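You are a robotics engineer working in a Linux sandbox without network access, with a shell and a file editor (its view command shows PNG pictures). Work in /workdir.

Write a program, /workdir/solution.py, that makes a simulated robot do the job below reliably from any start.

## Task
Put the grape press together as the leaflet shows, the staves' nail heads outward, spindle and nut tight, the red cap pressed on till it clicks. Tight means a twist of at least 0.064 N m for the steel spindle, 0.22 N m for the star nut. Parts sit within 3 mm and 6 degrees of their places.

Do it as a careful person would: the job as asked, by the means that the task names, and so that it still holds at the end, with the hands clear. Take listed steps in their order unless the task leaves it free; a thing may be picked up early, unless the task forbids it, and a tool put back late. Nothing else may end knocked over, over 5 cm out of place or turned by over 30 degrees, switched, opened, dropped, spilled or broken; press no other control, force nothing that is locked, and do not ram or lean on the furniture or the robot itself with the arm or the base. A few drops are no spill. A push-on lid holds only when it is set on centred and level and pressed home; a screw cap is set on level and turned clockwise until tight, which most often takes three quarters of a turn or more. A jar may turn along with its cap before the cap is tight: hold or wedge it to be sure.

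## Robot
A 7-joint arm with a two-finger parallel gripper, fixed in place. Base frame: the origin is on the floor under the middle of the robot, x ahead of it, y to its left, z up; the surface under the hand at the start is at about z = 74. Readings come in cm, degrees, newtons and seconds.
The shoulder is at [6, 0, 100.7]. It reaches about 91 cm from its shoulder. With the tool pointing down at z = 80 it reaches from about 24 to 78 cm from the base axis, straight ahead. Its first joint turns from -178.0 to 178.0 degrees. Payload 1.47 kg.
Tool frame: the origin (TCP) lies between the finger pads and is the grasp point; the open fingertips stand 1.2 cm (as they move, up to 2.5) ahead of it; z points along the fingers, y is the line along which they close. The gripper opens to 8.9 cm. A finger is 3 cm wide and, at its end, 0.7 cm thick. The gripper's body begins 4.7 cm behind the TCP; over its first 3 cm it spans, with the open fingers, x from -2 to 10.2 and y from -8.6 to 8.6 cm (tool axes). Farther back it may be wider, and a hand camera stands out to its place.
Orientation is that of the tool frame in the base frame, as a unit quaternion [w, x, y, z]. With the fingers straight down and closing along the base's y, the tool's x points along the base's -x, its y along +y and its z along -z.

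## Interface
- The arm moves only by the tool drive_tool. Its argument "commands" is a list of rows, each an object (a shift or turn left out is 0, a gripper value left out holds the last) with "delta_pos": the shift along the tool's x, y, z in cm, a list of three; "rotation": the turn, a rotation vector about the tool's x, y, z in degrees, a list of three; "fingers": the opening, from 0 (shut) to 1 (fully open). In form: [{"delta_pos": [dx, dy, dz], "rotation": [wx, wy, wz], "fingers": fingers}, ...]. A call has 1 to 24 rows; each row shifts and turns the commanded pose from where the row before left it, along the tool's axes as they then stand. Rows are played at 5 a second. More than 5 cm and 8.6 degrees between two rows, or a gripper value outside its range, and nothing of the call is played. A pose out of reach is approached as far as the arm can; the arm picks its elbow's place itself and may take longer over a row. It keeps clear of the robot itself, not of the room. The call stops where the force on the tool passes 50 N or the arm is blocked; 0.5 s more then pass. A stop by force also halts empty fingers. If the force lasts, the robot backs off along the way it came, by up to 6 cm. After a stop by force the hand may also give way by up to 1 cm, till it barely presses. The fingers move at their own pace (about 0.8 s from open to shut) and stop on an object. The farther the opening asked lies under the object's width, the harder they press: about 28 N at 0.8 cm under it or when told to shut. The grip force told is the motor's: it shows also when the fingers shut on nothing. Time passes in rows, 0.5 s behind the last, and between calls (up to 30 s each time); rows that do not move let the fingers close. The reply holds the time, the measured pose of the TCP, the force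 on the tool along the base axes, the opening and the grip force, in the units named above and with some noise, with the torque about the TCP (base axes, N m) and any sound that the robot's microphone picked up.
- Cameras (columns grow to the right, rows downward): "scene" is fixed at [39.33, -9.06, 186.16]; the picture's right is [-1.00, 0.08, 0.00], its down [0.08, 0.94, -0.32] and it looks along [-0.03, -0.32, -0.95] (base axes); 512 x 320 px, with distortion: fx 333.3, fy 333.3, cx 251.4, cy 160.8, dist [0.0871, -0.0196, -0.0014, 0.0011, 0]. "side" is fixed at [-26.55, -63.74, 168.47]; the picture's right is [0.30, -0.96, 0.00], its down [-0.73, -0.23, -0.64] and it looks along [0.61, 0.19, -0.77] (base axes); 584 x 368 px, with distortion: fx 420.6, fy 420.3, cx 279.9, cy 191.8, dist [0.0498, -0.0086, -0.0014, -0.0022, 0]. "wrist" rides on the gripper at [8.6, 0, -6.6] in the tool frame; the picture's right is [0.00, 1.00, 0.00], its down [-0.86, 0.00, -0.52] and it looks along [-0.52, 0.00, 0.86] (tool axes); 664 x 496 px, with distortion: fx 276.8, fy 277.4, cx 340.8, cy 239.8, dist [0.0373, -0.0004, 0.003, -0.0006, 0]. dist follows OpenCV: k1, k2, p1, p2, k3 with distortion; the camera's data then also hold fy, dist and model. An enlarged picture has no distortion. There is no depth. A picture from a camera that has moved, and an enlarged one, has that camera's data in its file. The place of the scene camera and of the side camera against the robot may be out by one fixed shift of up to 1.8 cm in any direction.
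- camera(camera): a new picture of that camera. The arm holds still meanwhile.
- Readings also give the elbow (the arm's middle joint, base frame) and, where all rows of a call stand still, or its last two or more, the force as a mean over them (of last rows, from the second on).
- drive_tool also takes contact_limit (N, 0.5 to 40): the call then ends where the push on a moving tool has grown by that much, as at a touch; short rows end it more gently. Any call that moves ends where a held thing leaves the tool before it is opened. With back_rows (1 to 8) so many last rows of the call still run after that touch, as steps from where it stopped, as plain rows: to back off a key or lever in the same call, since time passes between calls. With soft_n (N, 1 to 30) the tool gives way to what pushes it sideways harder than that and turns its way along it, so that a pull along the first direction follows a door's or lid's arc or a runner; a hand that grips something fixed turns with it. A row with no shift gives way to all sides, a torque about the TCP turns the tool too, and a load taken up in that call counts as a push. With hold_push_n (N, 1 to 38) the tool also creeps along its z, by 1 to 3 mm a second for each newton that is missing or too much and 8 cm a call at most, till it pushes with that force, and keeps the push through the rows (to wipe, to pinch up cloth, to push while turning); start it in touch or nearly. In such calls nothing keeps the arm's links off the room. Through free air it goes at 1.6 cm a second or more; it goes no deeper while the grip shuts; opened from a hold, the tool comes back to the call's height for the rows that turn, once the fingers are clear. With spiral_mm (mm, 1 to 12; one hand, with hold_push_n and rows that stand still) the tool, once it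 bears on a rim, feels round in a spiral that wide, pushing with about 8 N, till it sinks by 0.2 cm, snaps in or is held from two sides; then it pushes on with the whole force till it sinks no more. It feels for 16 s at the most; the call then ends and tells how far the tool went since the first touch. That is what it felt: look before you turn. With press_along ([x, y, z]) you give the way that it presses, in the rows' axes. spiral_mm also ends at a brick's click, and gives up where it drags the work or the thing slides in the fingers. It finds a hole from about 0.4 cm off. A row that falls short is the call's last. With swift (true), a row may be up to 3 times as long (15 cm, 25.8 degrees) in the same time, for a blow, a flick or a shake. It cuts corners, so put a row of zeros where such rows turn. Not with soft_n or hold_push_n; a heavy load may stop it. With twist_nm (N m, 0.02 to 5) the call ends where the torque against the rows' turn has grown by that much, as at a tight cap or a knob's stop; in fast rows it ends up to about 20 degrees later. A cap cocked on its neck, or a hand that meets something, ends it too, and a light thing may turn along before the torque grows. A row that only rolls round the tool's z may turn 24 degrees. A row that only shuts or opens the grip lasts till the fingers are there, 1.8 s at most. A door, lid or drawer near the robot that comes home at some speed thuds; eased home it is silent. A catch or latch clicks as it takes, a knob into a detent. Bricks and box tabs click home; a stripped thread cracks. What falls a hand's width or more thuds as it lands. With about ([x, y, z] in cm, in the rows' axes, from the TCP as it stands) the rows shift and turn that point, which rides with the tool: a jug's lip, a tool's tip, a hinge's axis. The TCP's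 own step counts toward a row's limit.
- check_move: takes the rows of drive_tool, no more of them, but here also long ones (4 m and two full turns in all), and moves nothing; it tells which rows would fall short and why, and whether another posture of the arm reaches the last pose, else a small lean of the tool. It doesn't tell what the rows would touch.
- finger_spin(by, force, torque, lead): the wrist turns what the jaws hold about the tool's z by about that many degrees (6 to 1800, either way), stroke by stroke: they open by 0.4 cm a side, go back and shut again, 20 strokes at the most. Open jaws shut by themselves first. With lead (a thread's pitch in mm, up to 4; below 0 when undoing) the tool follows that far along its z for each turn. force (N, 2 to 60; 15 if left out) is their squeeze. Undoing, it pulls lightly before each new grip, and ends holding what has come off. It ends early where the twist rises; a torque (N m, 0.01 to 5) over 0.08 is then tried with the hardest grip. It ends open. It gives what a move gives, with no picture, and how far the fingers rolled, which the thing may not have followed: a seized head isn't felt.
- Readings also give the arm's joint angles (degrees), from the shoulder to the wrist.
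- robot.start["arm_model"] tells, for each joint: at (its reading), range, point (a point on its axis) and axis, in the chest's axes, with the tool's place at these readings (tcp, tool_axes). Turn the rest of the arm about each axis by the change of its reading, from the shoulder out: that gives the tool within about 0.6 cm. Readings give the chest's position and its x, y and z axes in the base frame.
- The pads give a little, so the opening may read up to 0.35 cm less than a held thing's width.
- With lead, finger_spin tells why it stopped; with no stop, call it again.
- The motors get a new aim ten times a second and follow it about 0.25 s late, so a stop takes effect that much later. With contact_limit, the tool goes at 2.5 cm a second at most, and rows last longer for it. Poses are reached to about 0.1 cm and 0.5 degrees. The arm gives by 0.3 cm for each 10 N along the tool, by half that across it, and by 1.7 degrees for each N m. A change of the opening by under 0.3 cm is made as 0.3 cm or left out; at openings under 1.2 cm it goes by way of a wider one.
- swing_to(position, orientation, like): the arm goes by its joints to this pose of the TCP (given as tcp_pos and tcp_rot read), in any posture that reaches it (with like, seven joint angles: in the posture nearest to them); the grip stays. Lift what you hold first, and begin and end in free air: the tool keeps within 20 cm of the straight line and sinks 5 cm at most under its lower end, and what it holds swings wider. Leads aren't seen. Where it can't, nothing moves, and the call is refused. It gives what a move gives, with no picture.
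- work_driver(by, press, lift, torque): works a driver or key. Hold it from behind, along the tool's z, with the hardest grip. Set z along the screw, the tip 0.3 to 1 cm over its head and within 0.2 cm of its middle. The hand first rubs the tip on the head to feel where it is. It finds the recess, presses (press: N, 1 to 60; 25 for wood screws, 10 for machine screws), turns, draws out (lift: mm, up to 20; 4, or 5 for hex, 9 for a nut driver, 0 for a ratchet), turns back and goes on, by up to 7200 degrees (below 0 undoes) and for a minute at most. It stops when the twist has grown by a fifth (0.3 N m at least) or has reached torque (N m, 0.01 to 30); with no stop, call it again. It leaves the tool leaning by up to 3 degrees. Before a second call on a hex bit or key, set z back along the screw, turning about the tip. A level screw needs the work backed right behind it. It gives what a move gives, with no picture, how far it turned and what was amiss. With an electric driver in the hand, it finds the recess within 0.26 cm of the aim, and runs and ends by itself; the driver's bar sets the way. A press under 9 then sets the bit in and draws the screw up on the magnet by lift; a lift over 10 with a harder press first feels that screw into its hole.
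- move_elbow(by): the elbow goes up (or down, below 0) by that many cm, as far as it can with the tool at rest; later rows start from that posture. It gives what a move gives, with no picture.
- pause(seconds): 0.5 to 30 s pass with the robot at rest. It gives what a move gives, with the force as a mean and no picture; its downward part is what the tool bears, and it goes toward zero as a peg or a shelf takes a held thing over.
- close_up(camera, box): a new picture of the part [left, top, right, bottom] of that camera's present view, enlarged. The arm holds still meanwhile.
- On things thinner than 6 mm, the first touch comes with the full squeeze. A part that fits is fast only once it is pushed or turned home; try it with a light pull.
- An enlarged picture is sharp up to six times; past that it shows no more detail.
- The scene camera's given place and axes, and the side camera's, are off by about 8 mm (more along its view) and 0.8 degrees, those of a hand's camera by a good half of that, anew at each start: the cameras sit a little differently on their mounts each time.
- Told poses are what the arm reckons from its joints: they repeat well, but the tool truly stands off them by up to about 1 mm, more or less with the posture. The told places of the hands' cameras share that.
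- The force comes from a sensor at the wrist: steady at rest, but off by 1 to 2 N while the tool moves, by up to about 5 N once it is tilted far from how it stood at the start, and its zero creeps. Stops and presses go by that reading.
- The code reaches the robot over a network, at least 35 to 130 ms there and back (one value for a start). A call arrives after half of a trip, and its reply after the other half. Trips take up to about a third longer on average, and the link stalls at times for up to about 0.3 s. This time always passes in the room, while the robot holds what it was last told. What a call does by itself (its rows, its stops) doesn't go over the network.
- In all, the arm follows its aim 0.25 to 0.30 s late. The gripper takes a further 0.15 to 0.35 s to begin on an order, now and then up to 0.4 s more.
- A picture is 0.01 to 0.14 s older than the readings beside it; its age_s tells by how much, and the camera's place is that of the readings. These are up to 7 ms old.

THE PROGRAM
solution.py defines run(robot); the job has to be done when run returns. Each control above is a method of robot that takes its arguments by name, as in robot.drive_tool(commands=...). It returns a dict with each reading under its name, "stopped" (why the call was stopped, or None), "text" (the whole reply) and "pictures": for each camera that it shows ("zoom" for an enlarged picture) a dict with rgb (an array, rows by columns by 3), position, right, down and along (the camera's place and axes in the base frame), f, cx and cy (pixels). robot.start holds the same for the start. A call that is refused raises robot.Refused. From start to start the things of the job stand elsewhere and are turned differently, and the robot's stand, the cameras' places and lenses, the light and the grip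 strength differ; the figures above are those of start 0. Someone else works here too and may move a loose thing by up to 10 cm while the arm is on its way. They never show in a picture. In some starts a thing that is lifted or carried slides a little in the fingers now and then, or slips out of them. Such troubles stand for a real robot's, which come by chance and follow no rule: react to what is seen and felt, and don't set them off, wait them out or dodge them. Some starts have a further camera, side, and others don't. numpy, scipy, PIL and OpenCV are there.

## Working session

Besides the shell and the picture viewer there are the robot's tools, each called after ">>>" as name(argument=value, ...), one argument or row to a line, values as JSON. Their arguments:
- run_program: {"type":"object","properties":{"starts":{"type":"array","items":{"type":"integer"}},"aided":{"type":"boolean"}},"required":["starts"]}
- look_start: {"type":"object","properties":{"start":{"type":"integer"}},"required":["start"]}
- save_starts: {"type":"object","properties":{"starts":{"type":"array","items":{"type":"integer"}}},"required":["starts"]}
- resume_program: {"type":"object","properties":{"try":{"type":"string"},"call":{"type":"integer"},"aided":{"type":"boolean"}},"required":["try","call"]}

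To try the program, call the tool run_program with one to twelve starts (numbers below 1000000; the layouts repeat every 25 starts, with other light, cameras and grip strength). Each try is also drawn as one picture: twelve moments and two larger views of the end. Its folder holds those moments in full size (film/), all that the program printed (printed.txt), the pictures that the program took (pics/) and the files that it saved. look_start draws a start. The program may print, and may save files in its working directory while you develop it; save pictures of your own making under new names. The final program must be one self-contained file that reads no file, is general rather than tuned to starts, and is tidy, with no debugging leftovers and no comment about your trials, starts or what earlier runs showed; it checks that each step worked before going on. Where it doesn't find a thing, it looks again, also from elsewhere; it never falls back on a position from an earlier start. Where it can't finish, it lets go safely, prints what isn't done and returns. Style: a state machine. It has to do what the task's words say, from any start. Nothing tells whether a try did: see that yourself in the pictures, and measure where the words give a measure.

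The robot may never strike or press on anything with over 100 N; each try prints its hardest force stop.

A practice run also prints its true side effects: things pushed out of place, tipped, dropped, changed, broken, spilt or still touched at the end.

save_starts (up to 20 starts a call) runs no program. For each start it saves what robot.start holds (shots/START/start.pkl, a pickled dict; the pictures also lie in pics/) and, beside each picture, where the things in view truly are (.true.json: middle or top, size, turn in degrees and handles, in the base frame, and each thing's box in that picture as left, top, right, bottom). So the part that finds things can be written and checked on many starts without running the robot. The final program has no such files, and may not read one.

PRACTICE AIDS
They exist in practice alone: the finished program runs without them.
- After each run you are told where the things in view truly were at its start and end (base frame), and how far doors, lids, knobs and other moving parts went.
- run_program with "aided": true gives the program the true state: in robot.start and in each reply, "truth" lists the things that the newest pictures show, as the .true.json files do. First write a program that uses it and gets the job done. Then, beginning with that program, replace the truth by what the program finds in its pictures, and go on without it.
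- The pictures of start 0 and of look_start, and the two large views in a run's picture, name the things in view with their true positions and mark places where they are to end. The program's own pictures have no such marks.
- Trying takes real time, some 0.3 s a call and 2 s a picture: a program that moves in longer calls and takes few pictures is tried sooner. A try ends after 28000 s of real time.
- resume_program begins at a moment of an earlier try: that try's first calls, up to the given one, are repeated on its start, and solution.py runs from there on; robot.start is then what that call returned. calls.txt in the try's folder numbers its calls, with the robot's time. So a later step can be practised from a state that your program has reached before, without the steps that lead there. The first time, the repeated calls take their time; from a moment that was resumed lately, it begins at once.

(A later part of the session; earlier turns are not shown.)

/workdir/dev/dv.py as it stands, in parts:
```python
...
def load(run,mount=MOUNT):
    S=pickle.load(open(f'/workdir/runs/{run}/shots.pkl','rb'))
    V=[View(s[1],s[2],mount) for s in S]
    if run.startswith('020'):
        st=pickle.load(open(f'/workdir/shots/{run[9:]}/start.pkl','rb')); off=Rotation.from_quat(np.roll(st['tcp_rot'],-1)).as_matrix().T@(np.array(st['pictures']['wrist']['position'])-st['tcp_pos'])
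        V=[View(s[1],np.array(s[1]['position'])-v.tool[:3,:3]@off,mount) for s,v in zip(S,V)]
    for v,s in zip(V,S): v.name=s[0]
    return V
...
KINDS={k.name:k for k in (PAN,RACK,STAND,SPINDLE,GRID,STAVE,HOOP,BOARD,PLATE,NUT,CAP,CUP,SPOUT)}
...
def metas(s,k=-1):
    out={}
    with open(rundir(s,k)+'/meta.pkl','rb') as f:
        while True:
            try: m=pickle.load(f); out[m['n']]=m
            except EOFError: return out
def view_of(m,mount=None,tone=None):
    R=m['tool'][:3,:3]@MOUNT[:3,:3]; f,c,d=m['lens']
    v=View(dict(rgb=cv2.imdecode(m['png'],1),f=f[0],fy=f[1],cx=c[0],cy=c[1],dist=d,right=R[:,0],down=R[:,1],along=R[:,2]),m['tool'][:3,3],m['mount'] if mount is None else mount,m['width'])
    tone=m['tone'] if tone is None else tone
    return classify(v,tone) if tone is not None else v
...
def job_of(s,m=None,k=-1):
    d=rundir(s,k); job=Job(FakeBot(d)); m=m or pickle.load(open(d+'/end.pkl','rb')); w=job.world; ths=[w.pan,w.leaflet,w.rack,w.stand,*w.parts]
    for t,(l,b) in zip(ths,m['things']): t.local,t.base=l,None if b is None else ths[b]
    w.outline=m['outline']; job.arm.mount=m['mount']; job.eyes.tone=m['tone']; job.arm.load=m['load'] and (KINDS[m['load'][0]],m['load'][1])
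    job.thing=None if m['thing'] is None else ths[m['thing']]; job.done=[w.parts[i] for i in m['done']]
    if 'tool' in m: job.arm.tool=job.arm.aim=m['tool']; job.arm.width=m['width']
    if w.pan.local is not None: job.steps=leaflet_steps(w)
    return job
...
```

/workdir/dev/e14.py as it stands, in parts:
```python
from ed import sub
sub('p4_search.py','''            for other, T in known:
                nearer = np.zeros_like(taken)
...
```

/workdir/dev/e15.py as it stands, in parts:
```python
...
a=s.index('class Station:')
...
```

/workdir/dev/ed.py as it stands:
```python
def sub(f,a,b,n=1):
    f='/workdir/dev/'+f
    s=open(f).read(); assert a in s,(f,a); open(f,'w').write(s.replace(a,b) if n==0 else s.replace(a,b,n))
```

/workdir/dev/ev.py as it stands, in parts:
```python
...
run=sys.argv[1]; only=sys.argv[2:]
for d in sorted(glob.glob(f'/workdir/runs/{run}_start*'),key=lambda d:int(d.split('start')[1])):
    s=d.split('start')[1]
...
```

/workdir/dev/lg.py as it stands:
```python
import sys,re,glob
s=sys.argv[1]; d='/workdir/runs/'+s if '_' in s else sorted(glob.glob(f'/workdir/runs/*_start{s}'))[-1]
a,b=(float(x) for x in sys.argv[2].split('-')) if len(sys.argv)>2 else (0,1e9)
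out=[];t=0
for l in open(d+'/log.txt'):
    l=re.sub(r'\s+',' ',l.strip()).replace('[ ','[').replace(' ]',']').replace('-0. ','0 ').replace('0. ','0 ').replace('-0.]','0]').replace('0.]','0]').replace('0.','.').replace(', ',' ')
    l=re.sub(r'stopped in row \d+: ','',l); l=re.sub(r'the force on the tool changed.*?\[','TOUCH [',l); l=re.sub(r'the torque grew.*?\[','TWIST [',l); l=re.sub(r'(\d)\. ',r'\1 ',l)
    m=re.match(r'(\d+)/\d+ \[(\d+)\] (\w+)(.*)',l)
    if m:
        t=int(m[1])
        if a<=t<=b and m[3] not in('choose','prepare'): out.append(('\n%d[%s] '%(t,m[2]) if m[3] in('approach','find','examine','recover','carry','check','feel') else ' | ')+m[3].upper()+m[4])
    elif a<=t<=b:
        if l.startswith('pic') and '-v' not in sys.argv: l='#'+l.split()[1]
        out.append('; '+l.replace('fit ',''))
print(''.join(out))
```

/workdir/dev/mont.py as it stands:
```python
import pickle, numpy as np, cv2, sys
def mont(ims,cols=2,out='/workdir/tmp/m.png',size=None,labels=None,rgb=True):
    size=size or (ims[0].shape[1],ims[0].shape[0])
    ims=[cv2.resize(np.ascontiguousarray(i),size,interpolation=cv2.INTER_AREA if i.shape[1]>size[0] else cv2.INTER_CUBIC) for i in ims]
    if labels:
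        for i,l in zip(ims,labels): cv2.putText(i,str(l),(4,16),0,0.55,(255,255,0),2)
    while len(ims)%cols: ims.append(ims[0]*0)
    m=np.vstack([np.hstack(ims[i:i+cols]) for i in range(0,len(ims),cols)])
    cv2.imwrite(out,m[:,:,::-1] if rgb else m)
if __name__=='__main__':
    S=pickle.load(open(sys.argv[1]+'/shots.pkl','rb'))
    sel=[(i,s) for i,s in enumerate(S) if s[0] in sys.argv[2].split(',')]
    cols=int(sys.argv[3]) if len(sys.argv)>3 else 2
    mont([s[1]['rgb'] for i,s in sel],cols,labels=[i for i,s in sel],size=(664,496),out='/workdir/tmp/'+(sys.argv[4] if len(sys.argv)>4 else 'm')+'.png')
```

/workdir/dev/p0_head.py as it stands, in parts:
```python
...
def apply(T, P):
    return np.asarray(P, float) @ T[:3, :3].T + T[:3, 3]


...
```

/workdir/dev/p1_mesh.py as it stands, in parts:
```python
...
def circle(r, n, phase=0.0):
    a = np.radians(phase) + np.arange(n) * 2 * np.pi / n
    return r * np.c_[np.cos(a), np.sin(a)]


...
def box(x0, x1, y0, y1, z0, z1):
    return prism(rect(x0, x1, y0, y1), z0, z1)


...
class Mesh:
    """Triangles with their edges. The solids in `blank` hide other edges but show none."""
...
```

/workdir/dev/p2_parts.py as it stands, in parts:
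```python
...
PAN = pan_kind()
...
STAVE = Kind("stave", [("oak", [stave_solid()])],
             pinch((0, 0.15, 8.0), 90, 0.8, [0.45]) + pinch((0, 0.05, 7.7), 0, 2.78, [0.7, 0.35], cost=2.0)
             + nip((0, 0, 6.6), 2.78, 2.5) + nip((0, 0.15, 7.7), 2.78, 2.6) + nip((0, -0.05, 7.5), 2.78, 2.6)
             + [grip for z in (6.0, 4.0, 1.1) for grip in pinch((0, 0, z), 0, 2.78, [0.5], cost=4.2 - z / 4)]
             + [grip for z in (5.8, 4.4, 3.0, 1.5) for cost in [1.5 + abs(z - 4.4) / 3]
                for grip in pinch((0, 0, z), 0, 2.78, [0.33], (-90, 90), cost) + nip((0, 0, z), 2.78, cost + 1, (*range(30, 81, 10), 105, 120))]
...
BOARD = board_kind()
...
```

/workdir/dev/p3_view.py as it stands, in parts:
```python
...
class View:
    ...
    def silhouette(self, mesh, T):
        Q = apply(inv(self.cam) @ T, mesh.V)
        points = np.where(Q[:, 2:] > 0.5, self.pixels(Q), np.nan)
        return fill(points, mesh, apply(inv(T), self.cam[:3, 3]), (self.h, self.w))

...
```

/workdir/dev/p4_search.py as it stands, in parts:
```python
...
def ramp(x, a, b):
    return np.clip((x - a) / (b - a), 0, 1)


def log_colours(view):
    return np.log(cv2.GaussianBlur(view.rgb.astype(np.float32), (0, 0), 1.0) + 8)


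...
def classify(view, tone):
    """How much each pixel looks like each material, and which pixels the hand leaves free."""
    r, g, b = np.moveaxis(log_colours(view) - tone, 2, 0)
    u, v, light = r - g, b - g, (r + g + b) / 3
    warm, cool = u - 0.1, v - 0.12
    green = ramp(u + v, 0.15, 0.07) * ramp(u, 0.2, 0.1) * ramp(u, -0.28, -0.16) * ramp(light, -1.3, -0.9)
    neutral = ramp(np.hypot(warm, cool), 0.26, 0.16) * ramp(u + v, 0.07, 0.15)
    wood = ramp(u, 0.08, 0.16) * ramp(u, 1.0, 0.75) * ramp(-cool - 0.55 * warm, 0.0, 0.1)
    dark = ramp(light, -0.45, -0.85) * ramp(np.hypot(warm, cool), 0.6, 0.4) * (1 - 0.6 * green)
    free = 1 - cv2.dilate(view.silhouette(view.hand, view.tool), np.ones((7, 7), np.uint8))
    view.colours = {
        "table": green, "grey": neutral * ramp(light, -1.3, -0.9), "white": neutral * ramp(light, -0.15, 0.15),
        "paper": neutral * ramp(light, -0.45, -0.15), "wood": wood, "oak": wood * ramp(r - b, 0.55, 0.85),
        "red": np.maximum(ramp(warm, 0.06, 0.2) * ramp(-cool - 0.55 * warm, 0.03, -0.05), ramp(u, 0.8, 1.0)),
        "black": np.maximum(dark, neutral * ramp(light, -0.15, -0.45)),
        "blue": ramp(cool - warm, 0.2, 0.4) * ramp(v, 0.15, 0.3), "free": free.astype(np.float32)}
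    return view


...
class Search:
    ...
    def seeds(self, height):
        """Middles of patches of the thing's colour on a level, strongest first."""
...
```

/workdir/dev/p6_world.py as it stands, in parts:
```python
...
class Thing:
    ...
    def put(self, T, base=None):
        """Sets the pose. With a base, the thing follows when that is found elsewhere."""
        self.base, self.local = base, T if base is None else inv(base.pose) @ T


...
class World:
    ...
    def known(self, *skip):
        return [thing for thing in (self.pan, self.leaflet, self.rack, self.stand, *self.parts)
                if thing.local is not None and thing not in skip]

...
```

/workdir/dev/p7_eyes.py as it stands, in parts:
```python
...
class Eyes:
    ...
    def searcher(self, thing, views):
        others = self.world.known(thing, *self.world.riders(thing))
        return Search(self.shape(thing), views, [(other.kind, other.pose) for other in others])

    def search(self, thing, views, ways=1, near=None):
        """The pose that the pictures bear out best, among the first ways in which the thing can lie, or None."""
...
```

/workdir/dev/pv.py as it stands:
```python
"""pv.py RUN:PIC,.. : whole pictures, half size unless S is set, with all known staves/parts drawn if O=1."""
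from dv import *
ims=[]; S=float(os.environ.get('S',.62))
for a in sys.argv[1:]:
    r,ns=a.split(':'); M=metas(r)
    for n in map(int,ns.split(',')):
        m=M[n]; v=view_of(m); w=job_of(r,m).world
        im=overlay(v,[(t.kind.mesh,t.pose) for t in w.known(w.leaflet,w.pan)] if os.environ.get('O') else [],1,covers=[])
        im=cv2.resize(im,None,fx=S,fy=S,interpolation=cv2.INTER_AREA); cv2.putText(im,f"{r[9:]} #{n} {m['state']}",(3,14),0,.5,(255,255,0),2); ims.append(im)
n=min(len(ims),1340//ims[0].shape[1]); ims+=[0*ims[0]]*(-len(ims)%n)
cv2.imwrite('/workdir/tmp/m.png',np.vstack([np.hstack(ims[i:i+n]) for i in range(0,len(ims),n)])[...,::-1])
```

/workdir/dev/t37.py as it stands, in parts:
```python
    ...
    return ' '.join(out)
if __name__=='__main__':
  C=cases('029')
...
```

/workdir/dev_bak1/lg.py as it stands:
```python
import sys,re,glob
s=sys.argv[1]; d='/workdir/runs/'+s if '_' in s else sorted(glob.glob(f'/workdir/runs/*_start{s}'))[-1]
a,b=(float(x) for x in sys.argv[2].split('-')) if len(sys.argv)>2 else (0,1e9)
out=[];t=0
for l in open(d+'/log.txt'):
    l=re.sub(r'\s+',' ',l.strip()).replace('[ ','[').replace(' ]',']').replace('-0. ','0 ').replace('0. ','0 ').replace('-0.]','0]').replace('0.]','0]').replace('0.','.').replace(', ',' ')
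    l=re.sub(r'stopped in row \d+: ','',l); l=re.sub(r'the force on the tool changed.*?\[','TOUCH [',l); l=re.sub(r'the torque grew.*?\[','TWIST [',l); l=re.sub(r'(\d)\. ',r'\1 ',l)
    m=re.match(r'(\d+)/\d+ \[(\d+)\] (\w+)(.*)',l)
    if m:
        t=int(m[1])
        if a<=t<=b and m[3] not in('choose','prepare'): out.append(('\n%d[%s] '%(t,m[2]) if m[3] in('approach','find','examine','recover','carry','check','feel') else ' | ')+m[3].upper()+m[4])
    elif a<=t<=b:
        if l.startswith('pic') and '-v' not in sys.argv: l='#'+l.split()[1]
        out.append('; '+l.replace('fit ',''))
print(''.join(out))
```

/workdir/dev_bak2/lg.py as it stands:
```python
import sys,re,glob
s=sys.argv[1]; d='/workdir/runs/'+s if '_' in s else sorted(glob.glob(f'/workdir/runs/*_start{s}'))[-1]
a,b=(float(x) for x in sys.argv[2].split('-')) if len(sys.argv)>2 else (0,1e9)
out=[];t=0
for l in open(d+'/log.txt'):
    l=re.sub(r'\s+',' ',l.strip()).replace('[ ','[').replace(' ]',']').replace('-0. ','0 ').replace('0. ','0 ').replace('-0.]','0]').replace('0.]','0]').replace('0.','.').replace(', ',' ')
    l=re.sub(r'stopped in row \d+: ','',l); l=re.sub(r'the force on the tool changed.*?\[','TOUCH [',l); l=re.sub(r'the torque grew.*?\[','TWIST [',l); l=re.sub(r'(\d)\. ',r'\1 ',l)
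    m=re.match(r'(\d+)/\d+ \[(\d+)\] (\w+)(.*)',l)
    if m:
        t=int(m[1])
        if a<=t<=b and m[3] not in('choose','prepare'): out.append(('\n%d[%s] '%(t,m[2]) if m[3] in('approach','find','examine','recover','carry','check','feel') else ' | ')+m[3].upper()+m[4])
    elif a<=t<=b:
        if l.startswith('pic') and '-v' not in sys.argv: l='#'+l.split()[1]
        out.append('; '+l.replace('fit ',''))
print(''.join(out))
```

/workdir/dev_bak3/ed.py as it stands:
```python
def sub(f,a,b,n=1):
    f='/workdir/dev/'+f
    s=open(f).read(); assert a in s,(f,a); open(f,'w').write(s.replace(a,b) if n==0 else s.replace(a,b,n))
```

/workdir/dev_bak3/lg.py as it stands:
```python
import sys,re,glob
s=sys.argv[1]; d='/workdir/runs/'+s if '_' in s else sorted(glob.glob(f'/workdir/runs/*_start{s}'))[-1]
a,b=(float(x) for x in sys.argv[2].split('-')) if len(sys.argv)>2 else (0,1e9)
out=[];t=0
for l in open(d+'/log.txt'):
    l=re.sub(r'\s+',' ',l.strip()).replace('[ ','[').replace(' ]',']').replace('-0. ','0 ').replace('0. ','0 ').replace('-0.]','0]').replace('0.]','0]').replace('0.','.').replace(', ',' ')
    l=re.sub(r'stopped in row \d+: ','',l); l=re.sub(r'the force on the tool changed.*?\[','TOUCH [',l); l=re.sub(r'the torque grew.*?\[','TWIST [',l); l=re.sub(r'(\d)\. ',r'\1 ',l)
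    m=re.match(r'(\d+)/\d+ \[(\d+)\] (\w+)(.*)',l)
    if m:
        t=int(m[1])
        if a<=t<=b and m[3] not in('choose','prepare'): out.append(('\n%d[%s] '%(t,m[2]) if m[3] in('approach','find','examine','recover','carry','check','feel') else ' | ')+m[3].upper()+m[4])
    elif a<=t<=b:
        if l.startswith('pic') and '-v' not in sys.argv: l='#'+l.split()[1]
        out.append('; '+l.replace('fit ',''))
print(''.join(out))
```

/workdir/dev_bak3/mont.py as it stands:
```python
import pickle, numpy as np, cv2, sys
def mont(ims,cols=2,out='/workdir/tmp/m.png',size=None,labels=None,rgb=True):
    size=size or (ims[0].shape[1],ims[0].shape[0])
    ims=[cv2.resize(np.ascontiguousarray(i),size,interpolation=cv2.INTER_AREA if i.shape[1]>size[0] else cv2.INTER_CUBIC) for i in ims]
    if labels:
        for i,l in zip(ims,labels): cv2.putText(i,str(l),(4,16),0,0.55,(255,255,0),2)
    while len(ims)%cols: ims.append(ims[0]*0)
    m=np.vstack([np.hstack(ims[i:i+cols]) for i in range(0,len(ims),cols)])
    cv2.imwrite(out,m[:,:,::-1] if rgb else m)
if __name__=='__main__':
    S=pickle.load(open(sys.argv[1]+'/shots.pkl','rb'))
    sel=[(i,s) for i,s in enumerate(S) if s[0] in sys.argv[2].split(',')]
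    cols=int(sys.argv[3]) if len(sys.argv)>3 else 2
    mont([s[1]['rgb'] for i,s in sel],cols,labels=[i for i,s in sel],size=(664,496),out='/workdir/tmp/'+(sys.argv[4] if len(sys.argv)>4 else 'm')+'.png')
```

View /workdir/tmp/m.png

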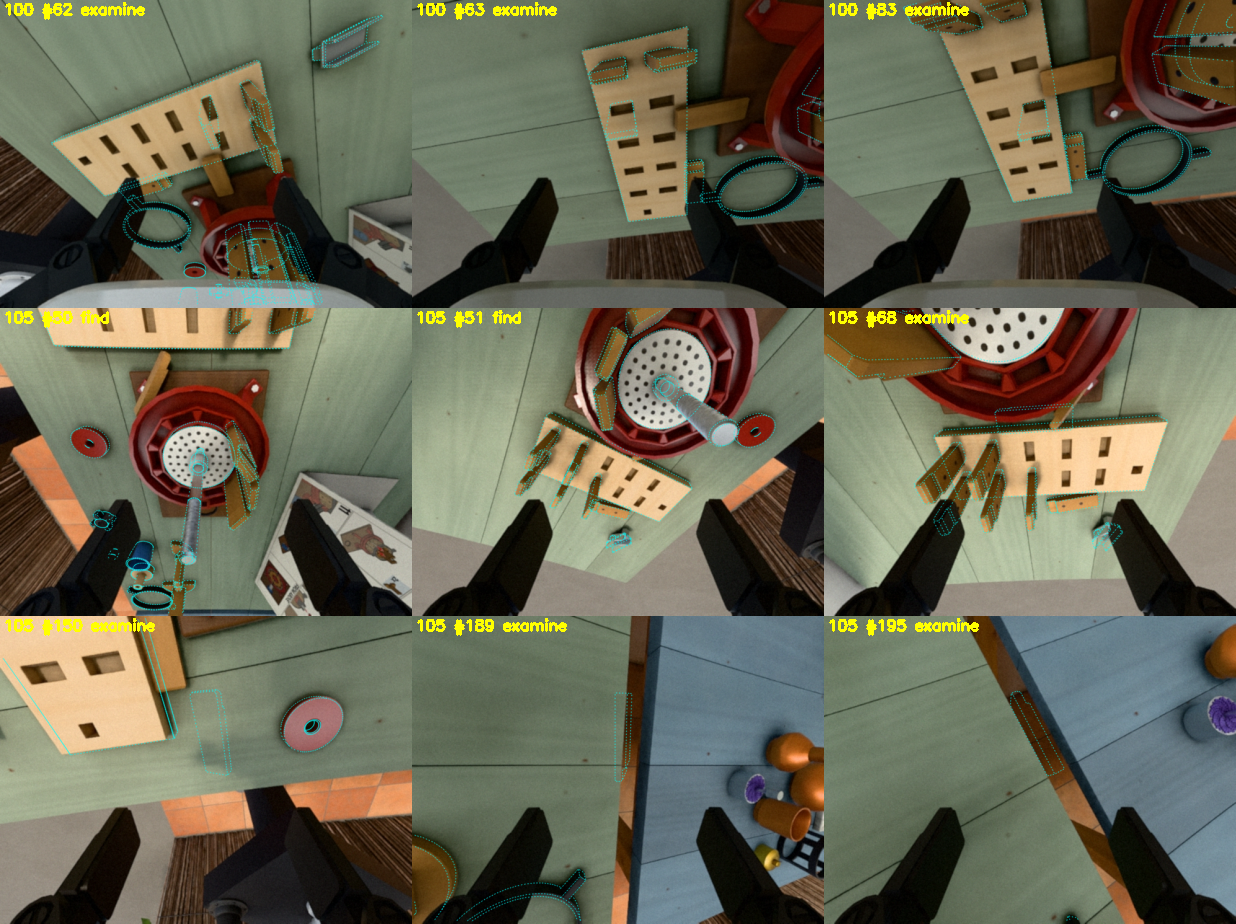

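```bash
cd /workdir/dev; python lg.py 030_start105 1155-1260| sed -E 's/; stave r\.70[^;]*//g' | cut -c1-200;  python lg.py 030_start105 2400-3300| sed -E 's/; stave r\.70[^;]*//g' | cut -c1-170
```

```text
1159[8] CARRY w .8 F [.2 .3 .5]; stop the held thing left the tool; the commanded pose is now the measured one thud [43.14 45.72 101.05] F [.1 .3 .9] M [-.05 .03 .02] w .0; TROUBLE it slipped out of t
1174[8] FIND; #99; #100; out stave; #101; #102; #103; #104; #105
1201[8] EXAMINE; #106; #107; #108; out stave .88 [45.3 41.4 79.5] [0 0 -1.] .83 [45.6 4.9 79.8] [0 -.21 .98]
1223[8] APPROACH stave w.8 o2.4 take [47 57 85 10 -3 19.] leave [51 59 91 9 -4 23.] -> pan; #109; stave r.25 s.86 [.03 -.01 0] [.1 .1 .3] | GRASP
1254[8] CARRY w .8 F [-.4 .7 .9]; #110; stave r.25 s.70 [-.06 .01 -.01] [0 -.6 .1]; pan+ r.25 s.76 [.01 -.02 -.01] [0 0 .1] | LOWER; stop TOUCH [42.85 45.51 92.28] F [-.6 .4 1.0] M [-.14 .03 -.02] w .

2407[10] EXAMINE; #201; #202; #203; out stave .87 [95.2 4.7 75.4] [-1 0 0] .87 [94.3 2.7 75.7] [-.77 -.63 .04] | DRAG [95.16 4.74 75.39] z [-.71 -.71 0]; DRAG [1 85 80 40
2452[10] EXAMINE; #204; #205; #206; out stave .85 [87.9 -2.3 75.5] [1 .04 0] .84 [85.8 -3.9 75.5] [.97 .26 -.02]
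2465[10] FIND; #207; #208; out stave; #209; #210; #211; #212; #213; out stave .95 [80 -9 75.7] [-.86 .51 -.09] .93 [82.5 -6.8 75.4] [-.85 .52 -.03]
2506[10] EXAMINE; #214; #215; #216; out stave .93 [84.4 -8.1 76.6] [-.97 -.24 -.01] .92 [83.7 -8.9 76.7] [-.97 -.24 0]
2549[10] APPROACH stave w1.1 o3.7 take [-5 79 78 24 7 -53.] leave [46 42 77 14 -14 46.] -> table89; #217; stave r.25 s.65 [-.03 .04 0] [-.1 -.1 0]; colour .50 | GRASP; TR
2583[10] RECOVER
2585[10] EXAMINE; #218; #219; #220; out stave .88 [86.7 -4 75.4] [-.98 -.2 .02] .88 [85.4 -5 75.4] [-1 0 0] | DRAG [86.75 -4.02 75.38] z [-.71 -.71 -.02]; DRAG [-3 81 80 
2635[10] EXAMINE; #221; #222; #223; out stave .84 [78.8 -12.9 74.5] [.07 -1 .01] .84 [78.8 -12.9 74.6] [0 -1 0]
2650[10] FIND; #224; #225; out stave; #226; #227; #228; #229; #230; out stave .98 [85.5 -3.6 75.5] [-.85 .52 -.02] .95 [84.3 -4.5 75.7] [-.86 .5 .07]
2691[10] EXAMINE; #231; #232; #233; out stave .92 [87.6 -2.9 75.4] [1 -.1 0] .92 [88.7 -1.9 75.4] [1 -.1 0] | DRAG [87.62 -2.94 75.43] z [.71 .71 0]; DRAG [-2 81 80 40 0 
2770[10] EXAMINE; #234; #235; #236; out stave .74 [77.7 -13.8 74.6] [0 -1 0] .73 [78 -13.6 74.6] [0 -1 0]
2785[10] FIND; #237; #238; out stave; #239; #240; #241; #242; #243; out stave .98 [79.8 -9.2 75.6] [.85 .51 .08] .97 [81.8 -7.2 75.6] [-.86 .51 -.02]
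2826[10] EXAMINE; #244; #245; #246; out stave .85 [85.6 -5.9 75.4] [-.82 -.58 0] .85 [85.6 -5.9 75.4] [.82 -.58 -.01] | DRAG [85.57 -5.91 75.38] z [-.71 -.71 0]; DRAG [-4
2909[10] EXAMINE; #247; #248; #249; out stave .77 [76.1 -15.5 74.6] [0 -1 0] .75 [68 -15.4 75.5] [.99 .12 .02]
2924[10] FIND; #250; #251; out stave; #252; #253; #254; #255; #256; out stave .94 [78.8 -10 75.8] [-.84 .54 .03] .90 [79.9 -8.9 75.9] [-.83 .55 .13]
2965[10] EXAMINE; #257; #258; #259; out stave .82 [83.1 -7.3 75.4] [1 0 0] .78 [81.5 -1.1 74.6] [0 -1 0]
3006[10] FIND; #260; #261; out stave; #262; #263; #264; #265; #266; out stave .99 [91.3 2.5 75.8] [-.85 .52 .06] .99 [9.9 2.1 75.7] [.86 .5 -.06]
3045[10] EXAMINE; #267; #268; #269; out stave .96 [92 1.7 75.6] [1 .02 .02] .94 [95 4.6 75.5] [1 .02 .01] | DRAG [92 1.66 75.56] z [.71 .71 -.02]; DRAG [1 85 80 40 0 0] [
3121[10] EXAMINE; #270; #271; #272; out stave .63 [73.6 7.2 79.6] [.05 -.06 1.] .53 [74 7.5 8.3] [-.01 .29 .96]
3135[10] FIND; #273; #274; out stave; #275; #276; #277; #278; #279; out stave .97 [85.8 -3.1 75.7] [-.86 .51 .04] .96 [77.9 -11.2 75.6] [.85 .53 .03]; GAVE UP stave | REV
```

```bash
cd /workdir/dev; O=1 python pv.py 030_start105:99,100,209,210,212,213
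```

```text
(no output)
```

View /workdir/tmp/m.png

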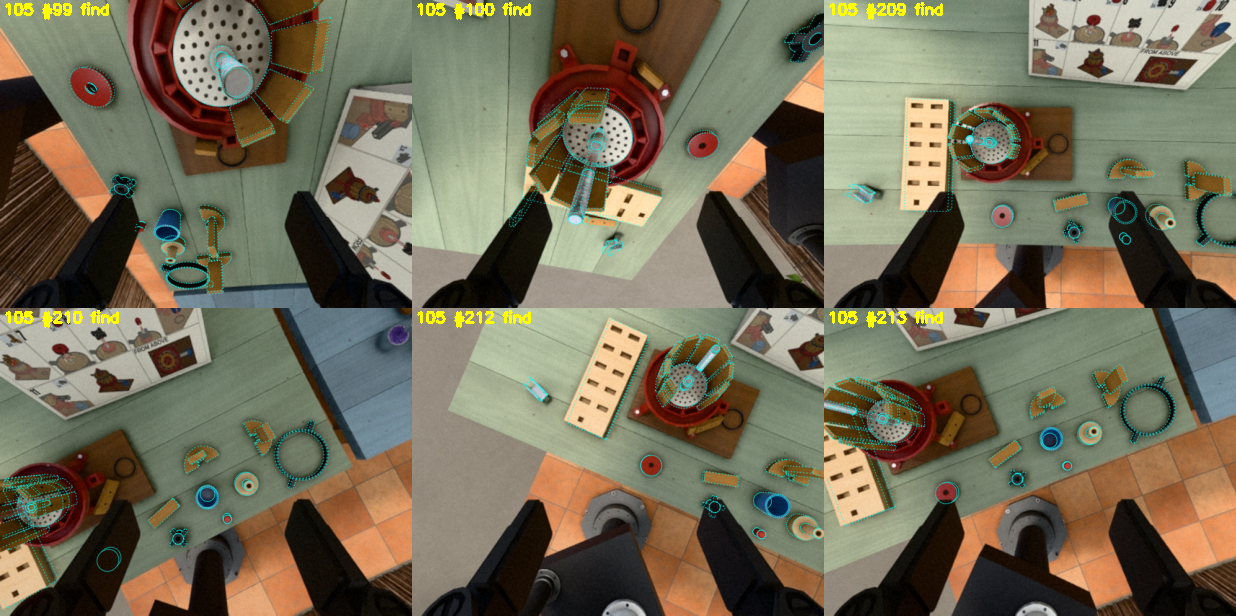

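```bash
cd /workdir/dev; cat > t38.py <<'EOF'
from dv import *
import glob
out={}
for d in sorted(glob.glob('/workdir/runs/0[23][3690]_start*')):
    r=os.path.basename(d)
    if not os.path.exists(d+'/meta.pkl') or r[:3] in('020',): continue
    try: M=metas(r)
    except Exception as e: continue
    ns=[n for n in M if M[n]['state'] in('approach','check','carry','examine') and len(M[n]['done'])<4][:14]
    acc={k:[] for k in('oak','base','racktop','rackside','stand')}
    for n in ns:
        m=M[n]
        try: w=job_of(r,m).world; v=view_of(m)
        except Exception as e: print(r,e); break
        L=log_colours(v)-m['tone']; free=v.colours['free']>0
        if m['load']: free&=cv2.dilate(v.silhouette(m['load'] and KINDS[m['load'][0]].mesh,v.tool@m['load'][1]),np.ones((9,9),np.uint8))==0
        sil={t:v.silhouette(t.kind.mesh,t.pose)>0 for t in w.known(w.leaflet)}
        er=lambda a,k=5:cv2.erode(a.astype(np.uint8),np.ones((k,k),np.uint8))>0
        others=lambda *ts:~er(~np.any([s for t,s in sil.items() if t not in ts],0))
        oak=[t for t in sil if t.kind in(STAVE,BOARD)]
        acc['oak'].append(L[er(np.any([sil[t] for t in oak],0))&free&~others(*oak,w.rack)])
        acc['base'].append(L[er((v.silhouette(PAN.skins[0][1],w.pan.pose)>0)&~(v.silhouette(PAN.skins[1][1],w.pan.pose)>0),7)&free&~others(w.pan)])
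        top=v.silhouette(Mesh([box(-5.5,5.5,-17,12,2,2.05)]),w.rack.pose)>0
        acc['racktop'].append(L[er(top)&free&~others(w.rack)]); acc['rackside'].append(L[er(sil[w.rack]&~top)&free&~others(w.rack)])
    if not acc['oak']: continue
    rng=np.random.default_rng(0); out[r]={}
    for k in('oak','base','racktop','rackside'):
        A=np.vstack(acc[k]); out[r][k]=A[rng.permutation(len(A))[:3000]]
pickle.dump(out,open('/workdir/tmp/cols.pkl','wb'))
im=np.zeros((600,1300,3),np.uint8)
for r,D in out.items():
    for k,c in(('racktop',(255,255,255)),('rackside',(0,255,0)),('base',(0,0,255)),('oak',(0,200,255))):
        for R,G,B in D[k][:150]:
            u,v,l=R-G,B-G,(R+G+B)/3
            cv2.circle(im,(int(u*600),int(-v*400+50)),1,c,-1); cv2.circle(im,(int(1050+l*250),int((-v-u)*450+250)),1,c,-1)
cv2.imwrite('/workdir/tmp/m.png',im)
for r,D in out.items():
    print(r,*[f"{k[:5]} {np.median(np.c_[A[:,0]-A[:,1],A[:,2]-A[:,1],A.mean(1)],0).round(2)}" for k,A in D.items() if len(A)])
EOF
python t38.py
```

```text
023_start0 oak [ 0.47 -0.83 -0.75] base [ 0.51 -0.46 -0.84] rackt [ 0.29 -0.14  0.21] racks [ 0.32 -0.57 -0.75]
023_start1 oak [ 0.45 -0.83 -0.66] base [ 0.53 -0.48 -0.9 ] rackt [ 0.29 -0.14  0.49] racks [ 0.3  -0.56 -0.47]
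023_start10 oak [ 0.47 -0.91 -0.78] base [ 0.51 -0.46 -0.85] rackt [ 0.3  -0.18  0.04] racks [ 0.34 -0.63 -0.79]
023_start11 oak [ 0.46 -0.83 -0.58] base [ 0.54 -0.55 -0.93] rackt [ 0.29 -0.14  0.54] racks [ 0.32 -0.72 -0.5 ]
023_start2 oak [ 0.5  -0.93 -0.85] base [ 0.51 -0.41 -0.77] rackt [ 0.3  -0.14  0.18] racks [ 0.34 -0.69 -0.78]
023_start3 oak [ 0.48 -0.95 -0.73] base [ 0.48 -0.39 -0.56] rackt [ 0.28 -0.13  0.42] racks [ 0.31 -0.5  -0.49]
023_start5 oak [ 0.48 -0.88 -0.86] base [ 0.54 -0.5  -1.05] rackt [ 0.29 -0.15  0.12] racks [ 0.34 -0.6  -0.98]
023_start6 oak [ 0.5  -0.76 -0.74] base [ 0.51 -0.25 -0.71] rackt [ 0.3  -0.14  0.28] racks [ 0.32 -0.43 -0.64]
023_start7 oak [ 0.49 -0.94 -0.7 ] base [ 0.5  -0.44 -0.78] rackt [ 0.29 -0.12  0.44] racks [ 0.33 -0.69 -0.64]
023_start8 oak [ 0.49 -0.99 -0.93] base [ 0.52 -0.5  -0.94] rackt [ 0.29 -0.14  0.2 ] racks [ 0.33 -0.58 -0.76]
023_start9 oak [ 0.45 -0.74 -0.8 ] base [ 0.45 -0.18 -0.69] rackt [ 0.28 -0.12  0.22] racks [ 0.3  -0.41 -0.7 ]
026_start50 oak [ 0.5  -0.82 -0.65] base [ 0.54 -0.47 -0.81] rackt [ 0.31 -0.15  0.39] racks [ 0.34 -0.54 -0.71]
026_start51 oak [ 0.45 -0.69 -0.42] base [ 0.53 -0.46 -0.74] rackt [ 0.31 -0.17  0.47] racks [ 0.31 -0.48 -0.29]
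026_start52 oak [ 0.48 -0.92 -0.71] base [ 0.52 -0.54 -0.85] rackt [ 0.29 -0.14  0.42] racks [ 0.34 -0.69 -0.68]
026_start55 oak [ 0.5  -0.92 -0.75] base [ 0.54 -0.44 -0.79] rackt [ 0.31 -0.16  0.16] racks [ 0.35 -0.66 -0.88]
026_start56 oak [ 0.49 -1.07 -0.88] base [ 0.51 -0.45 -0.63] rackt [ 0.29 -0.15  0.3 ] racks [ 0.34 -0.83 -0.84]
026_start60 oak [ 0.46 -0.87 -0.75] base [ 0.51 -0.46 -0.85] rackt [ 0.28 -0.14  0.11] racks [ 0.33 -0.58 -0.78]
029_start75 oak [ 0.41 -0.53 -0.41] base [ 0.42 -0.19 -0.55] rackt [ 0.24 -0.04  0.42] racks [ 0.32 -0.62 -0.78]
029_start77 oak [ 0.45 -0.99 -0.64] base [ 0.53 -0.63 -1.01] rackt [ 0.28 -0.1   0.38] racks [ 0.33 -0.78 -0.75]
029_start78 oak [ 0.45 -0.75 -0.54] base [ 0.52 -0.47 -0.88] rackt [ 0.28 -0.09  0.44] racks [ 0.31 -0.43 -0.57]
029_start81 oak [ 0.45 -0.84 -0.56] base [ 0.54 -0.61 -0.86] rackt [ 0.3  -0.15  0.22] racks [ 0.33 -0.76 -0.74]
029_start83 oak [ 0.43 -0.77 -0.76] base [ 0.53 -0.44 -0.97] rackt [ 0.29 -0.13  0.1 ] racks [ 0.34 -0.82 -1.04]
029_start84 oak [ 0.46 -0.98 -0.74] base [ 0.55 -0.52 -0.96] rackt [ 0.26 -0.02  0.64] racks [ 0.32 -0.58 -0.56]
030_start100 oak [ 0.5  -0.88 -0.65] base [ 0.56 -0.56 -0.9 ] rackt [ 0.31 -0.14  0.36] racks [ 0.35 -0.65 -0.73]
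030_start101 oak [ 0.45 -0.9  -0.8 ] base [ 0.53 -0.58 -0.99] rackt [ 0.28 -0.17  0.19] racks [ 0.33 -0.78 -0.87]
030_start102 oak [ 0.48 -0.81 -0.81] base [ 0.58 -0.55 -1.05] rackt [ 0.3  -0.15  0.18] racks [ 0.35 -0.68 -0.88]
030_start103 oak [ 0.5  -0.9  -0.78] base [ 0.55 -0.45 -0.82] rackt [ 0.3  -0.14  0.31] racks [ 0.34 -0.46 -0.57]
030_start104 oak [ 0.5  -0.8  -0.86] base [ 0.57 -0.45 -0.98] rackt [ 0.32 -0.16  0.01] racks [ 0.32 -0.66 -0.96]
030_start105 oak [ 0.46 -0.74 -0.62] base [ 0.53 -0.55 -0.95] rackt [ 0.3  -0.16  0.29] racks [ 0.3  -0.32 -0.37]
030_start107 oak [ 0.49 -0.82 -0.78] base [ 0.53 -0.49 -0.86] rackt [ 0.3  -0.15  0.15] racks [ 0.32 -0.71 -0.83]
030_start109 oak [ 0.47 -1.01 -0.81] base [ 0.52 -0.64 -1.1 ] rackt [ 0.28 -0.13  0.27] racks [ 0.32 -0.64 -0.69]
```

View /workdir/tmp/m.png

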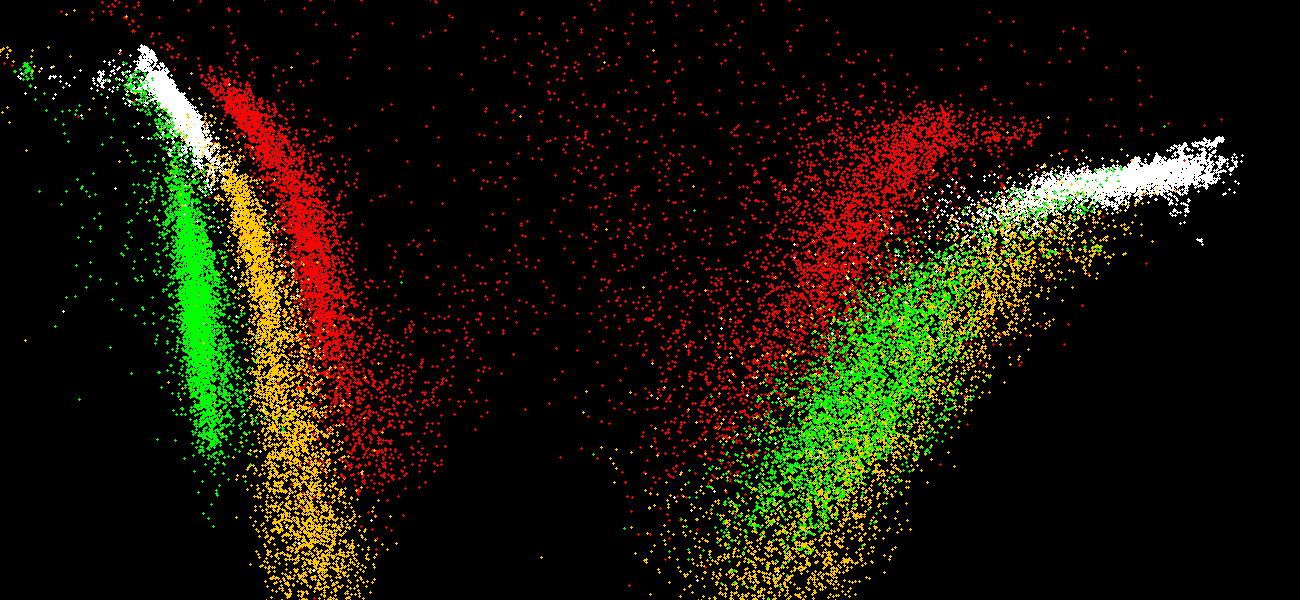

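```bash
cd /workdir/dev; cat > t39.py <<'EOF'
from dv import *
out=pickle.load(open('/workdir/tmp/cols.pkl','rb'))
def f(A,a=1.3,b=0.8):
    u,v=A[:,0]-A[:,1],A[:,2]-A[:,1]
    return ramp(np.abs(u-0.335+0.16*v)/(0.02-0.06*np.minimum(v,0)),a,b)*ramp(v,-0.2,-0.32)
for a,b in((1.3,.8),(1.5,.9),(1.15,.85)):
    R=np.array([[f(A,a,b).mean() for A in D.values()] for D in out.values()]); print(a,b,R.mean(0),R.min(0),R.max(0))
    R=np.array([[f(A[A[:,2]-A[:,1]>-0.55],a,b).mean() for A in D.values()] for D in out.values()]); print('  bright',np.nanmean(R,0),np.sort(R[:,0])[:8])
EOF
python t39.py 2>&1 | grep -v Warn; grep -n "def " t3[0-6].py | head -20; sed -n 1,40p t33.py
```

```text
1.3 0.8 [0.914 0.049 0.036 0.031] [0.765 0.001 0.    0.   ] [0.971 0.311 0.153 0.226]
  bright [0.791 0.012 0.029 0.012] [0.493 0.554 0.678 0.691 0.714 0.723 0.731 0.732]
1.5 0.9 [0.934 0.075 0.042 0.059] [0.795 0.003 0.    0.   ] [0.982 0.386 0.158 0.34 ]
  bright [0.81  0.019 0.035 0.027] [0.523 0.572 0.685 0.732 0.745 0.746 0.754 0.768]
1.15 0.85 [0.909 0.041 0.034 0.022] [0.753 0.001 0.    0.   ] [0.97  0.287 0.152 0.18 ]
  bright [0.786 0.01  0.027 0.008] [0.488 0.549 0.676 0.678 0.708 0.717 0.72  0.724]
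from dv import *
import glob,os
for r in sorted(glob.glob('/workdir/runs/02[36]_*')):
    r=os.path.basename(r); M=metas(r); m=M[max(M)]
    D=inv(MOUNT)@m['mount']
    print(r,(m['mount']-MOUNT)[:3,3].round(2),rotvec(D).round(2))
```

```bash
cd /workdir/dev; cat > /tmp/e.py <<'EOF'
import sys; sys.path.insert(0,'/workdir/dev')
from ed import sub
sub('p4_search.py','''    dark = ramp(light''','''    oak = ramp(np.abs(u - 0.335 + 0.16 * v) / (0.02 + 0.06 * np.abs(v)), 1.35, 0.85) * ramp(v, -0.2, -0.32)
    dark = ramp(light''')
sub('p4_search.py','''"oak": wood * ramp(r - b, 0.55, 0.85),''','''"oak": oak,''')
EOF
python /tmp/e.py; cat > t40.py <<'EOF'
"""find episodes: first 'find' pictures after a thing was lost"""
from dv import *
import glob,time
def episodes(runs):
    for run in runs:
      for d in sorted(glob.glob(f'/workdir/runs/{run}_start*')):
        r=os.path.basename(d); M=metas(r); ns=sorted(M); seen=set()
        for n in ns:
            m=M[n]
            if m['state']=='find' and M[n-1]['state'] not in('find',) and m['thing']>=4 and n+1 in M:
                k=next((k for k in ns if k>n and M[k]['thing']==m['thing'] and M[k]['state']=='approach'),None)
                if k is None or (m['thing'],k) in seen: continue
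                seen.add((m['thing'],k)); yield r,n,m,M[n+1],M[k]
if __name__=='__main__':
  par=int(sys.argv[1]); 
  for i,(r,n,m,m2,mk) in enumerate(episodes(sys.argv[2].split(','))):
    if i%2!=par: continue
    job=job_of(r,m); th=job.thing; e=job.eyes
    if len(sys.argv)>3 and th.kind.name.split()[-1] not in sys.argv[3]: continue
    truth=job_of(r,mk).thing.middle; th.put(None)
    views=[view_of(m),view_of(m2)]; t=time.time(); s=e.searcher(th,views); seeds=e.seeds(th,s,None)
    rank=[k for k,p in enumerate(seeds) if np.linalg.norm((p-truth)[:2])<4.5]
    T=e.search(th,views,None,None)
    print(r,n,th.kind.name,'truth',truth.round(1),'seeds',len(seeds),rank[:2],'search',None if T is None else np.linalg.norm(apply(T,th.kind.centre)-truth).round(1),'%.0fs'%(time.time()-t),flush=True)
EOF
export OMP_NUM_THREADS=1 OPENBLAS_NUM_THREADS=1; (timeout 560 python t40.py 0 030,029,025 stave,board > /tmp/a.txt 2>&1 &); timeout 560 python t40.py 1 030,029,025 stave,board; sleep 15; cat /tmp/a.txt
```

```text
030_start100 65 stave truth [ 61.4 -30.4  76.5] seeds 8 [0] search 1.9 8s
030_start101 36 stave truth [30.2 47.  74.6] seeds 6 [0] search 0.4 8s
030_start101 67 stave truth [33.6 55.5 75.7] seeds 4 [0] search 1.1 8s
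030_start102 18 stave truth [49.8 15.6 74.6] seeds 3 [0] search 0.1 8s
030_start102 103 stave truth [59.8 38.7 74.5] seeds 7 [0, 1] search 0.4 11s
030_start103 38 stave truth [19.1 67.4 74.6] seeds 7 [0, 1] search 0.0 9s
030_start104 18 stave truth [55.9 35.9 76.6] seeds 6 [1, 2] search 5.6 14s
030_start104 72 stave truth [65.  30.4 74.6] seeds 5 [0] search 0.4 13s
030_start105 50 stave truth [22.  43.8 74.6] seeds 4 [] search 12.5 9s
030_start105 137 stave truth [84.4 -8.1 76.6] seeds 4 [] search 62.7 6s
030_start107 43 stave truth [49.8 23.3 77.5] seeds 6 [0] search 1.3 6s
030_start109 16 stave truth [17.  51.6 75.7] seeds 4 [] search 15.9 7s
029_start75 157 stave truth [ 63.7 -30.4  78.2] seeds 9 [0] search 0.0 9s
029_start77 44 stave truth [55.1 18.2 75.1] seeds 7 [0] search 0.7 8s
029_start78 34 stave truth [15.5 55.2 76.6] seeds 5 [0, 2] search 0.1 6s
029_start83 69 stave truth [42.1 24.7 76.6] seeds 5 [0] search 0.0 8s
029_start84 58 stave truth [ 8.9 62.8 79.4] seeds 2 [0] search 2.3 6s
025_start25 62 pressing board truth [ 37.  -59.2  76.2] seeds 1 [0] search 0.1 2s
025_start29 93 stave truth [47.8 22.3 75.4] seeds 8 [0] search 0.1 11s
030_start100 35 stave truth [ 54.6 -25.7  76.1] seeds 7 [0] search 1.7 7s
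030_start100 97 stave truth [ 40.7 -29.7  75.6] seeds 4 [0] search 1.0 6s
030_start101 59 stave truth [25.8 60.1 79. ] seeds 3 [0] search 5.4 4s
030_start101 120 stave truth [30.2 72.8 79. ] seeds 9 [0, 1] search 4.2 7s
030_start102 50 stave truth [59.1 36.2 76. ] seeds 7 [0] search 1.8 11s
030_start103 16 stave truth [29.  50.1 75.4] seeds 5 [0] search 0.0 11s
030_start103 65 stave truth [41.2 59.3 76.3] seeds 9 [0, 1] search 1.8 8s
030_start104 43 stave truth [52.4 26.4 75.4] seeds 7 [1] search 0.1 10s
030_start105 24 stave truth [16.4 64.5 74.5] seeds 5 [0] search 0.1 15s
030_start105 99 stave truth [45.3 41.4 79.5] seeds 6 [0, 1] search 0.3 11s
030_start107 18 stave truth [47.1 19.6 76.6] seeds 7 [0] search 0.8 8s
030_start107 60 stave truth [67.3 20.2 74.5] seeds 6 [0] search 0.1 7s
030_start109 33 stave truth [17.3 50.7 74.6] seeds 7 [] search 16.2 7s
029_start75 60 stave truth [ 62.6 -18.9  77.4] seeds 5 [0] search 0.2 8s
029_start78 100 stave truth [30.2 49.5 74.5] seeds 7 [0] search 0.0 7s
029_start81 89 stave truth [56.7 19.3 77.1] seeds 9 [0, 1] search 0.4 10s
029_start84 42 stave truth [18.8 51.7 75.4] seeds 4 [0] search 0.0 9s
025_start28 71 stave truth [29.  45.7 74.5] seeds 6 [0] search 0.1 12s
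025_start29 110 pressing board truth [ 65.5 -17.6  76.4] seeds 3 [0] search 0.1 3s
025_start36 87 pressing board truth [74.  15.7 76.2] seeds 2 [0] search 0.0 1s
```

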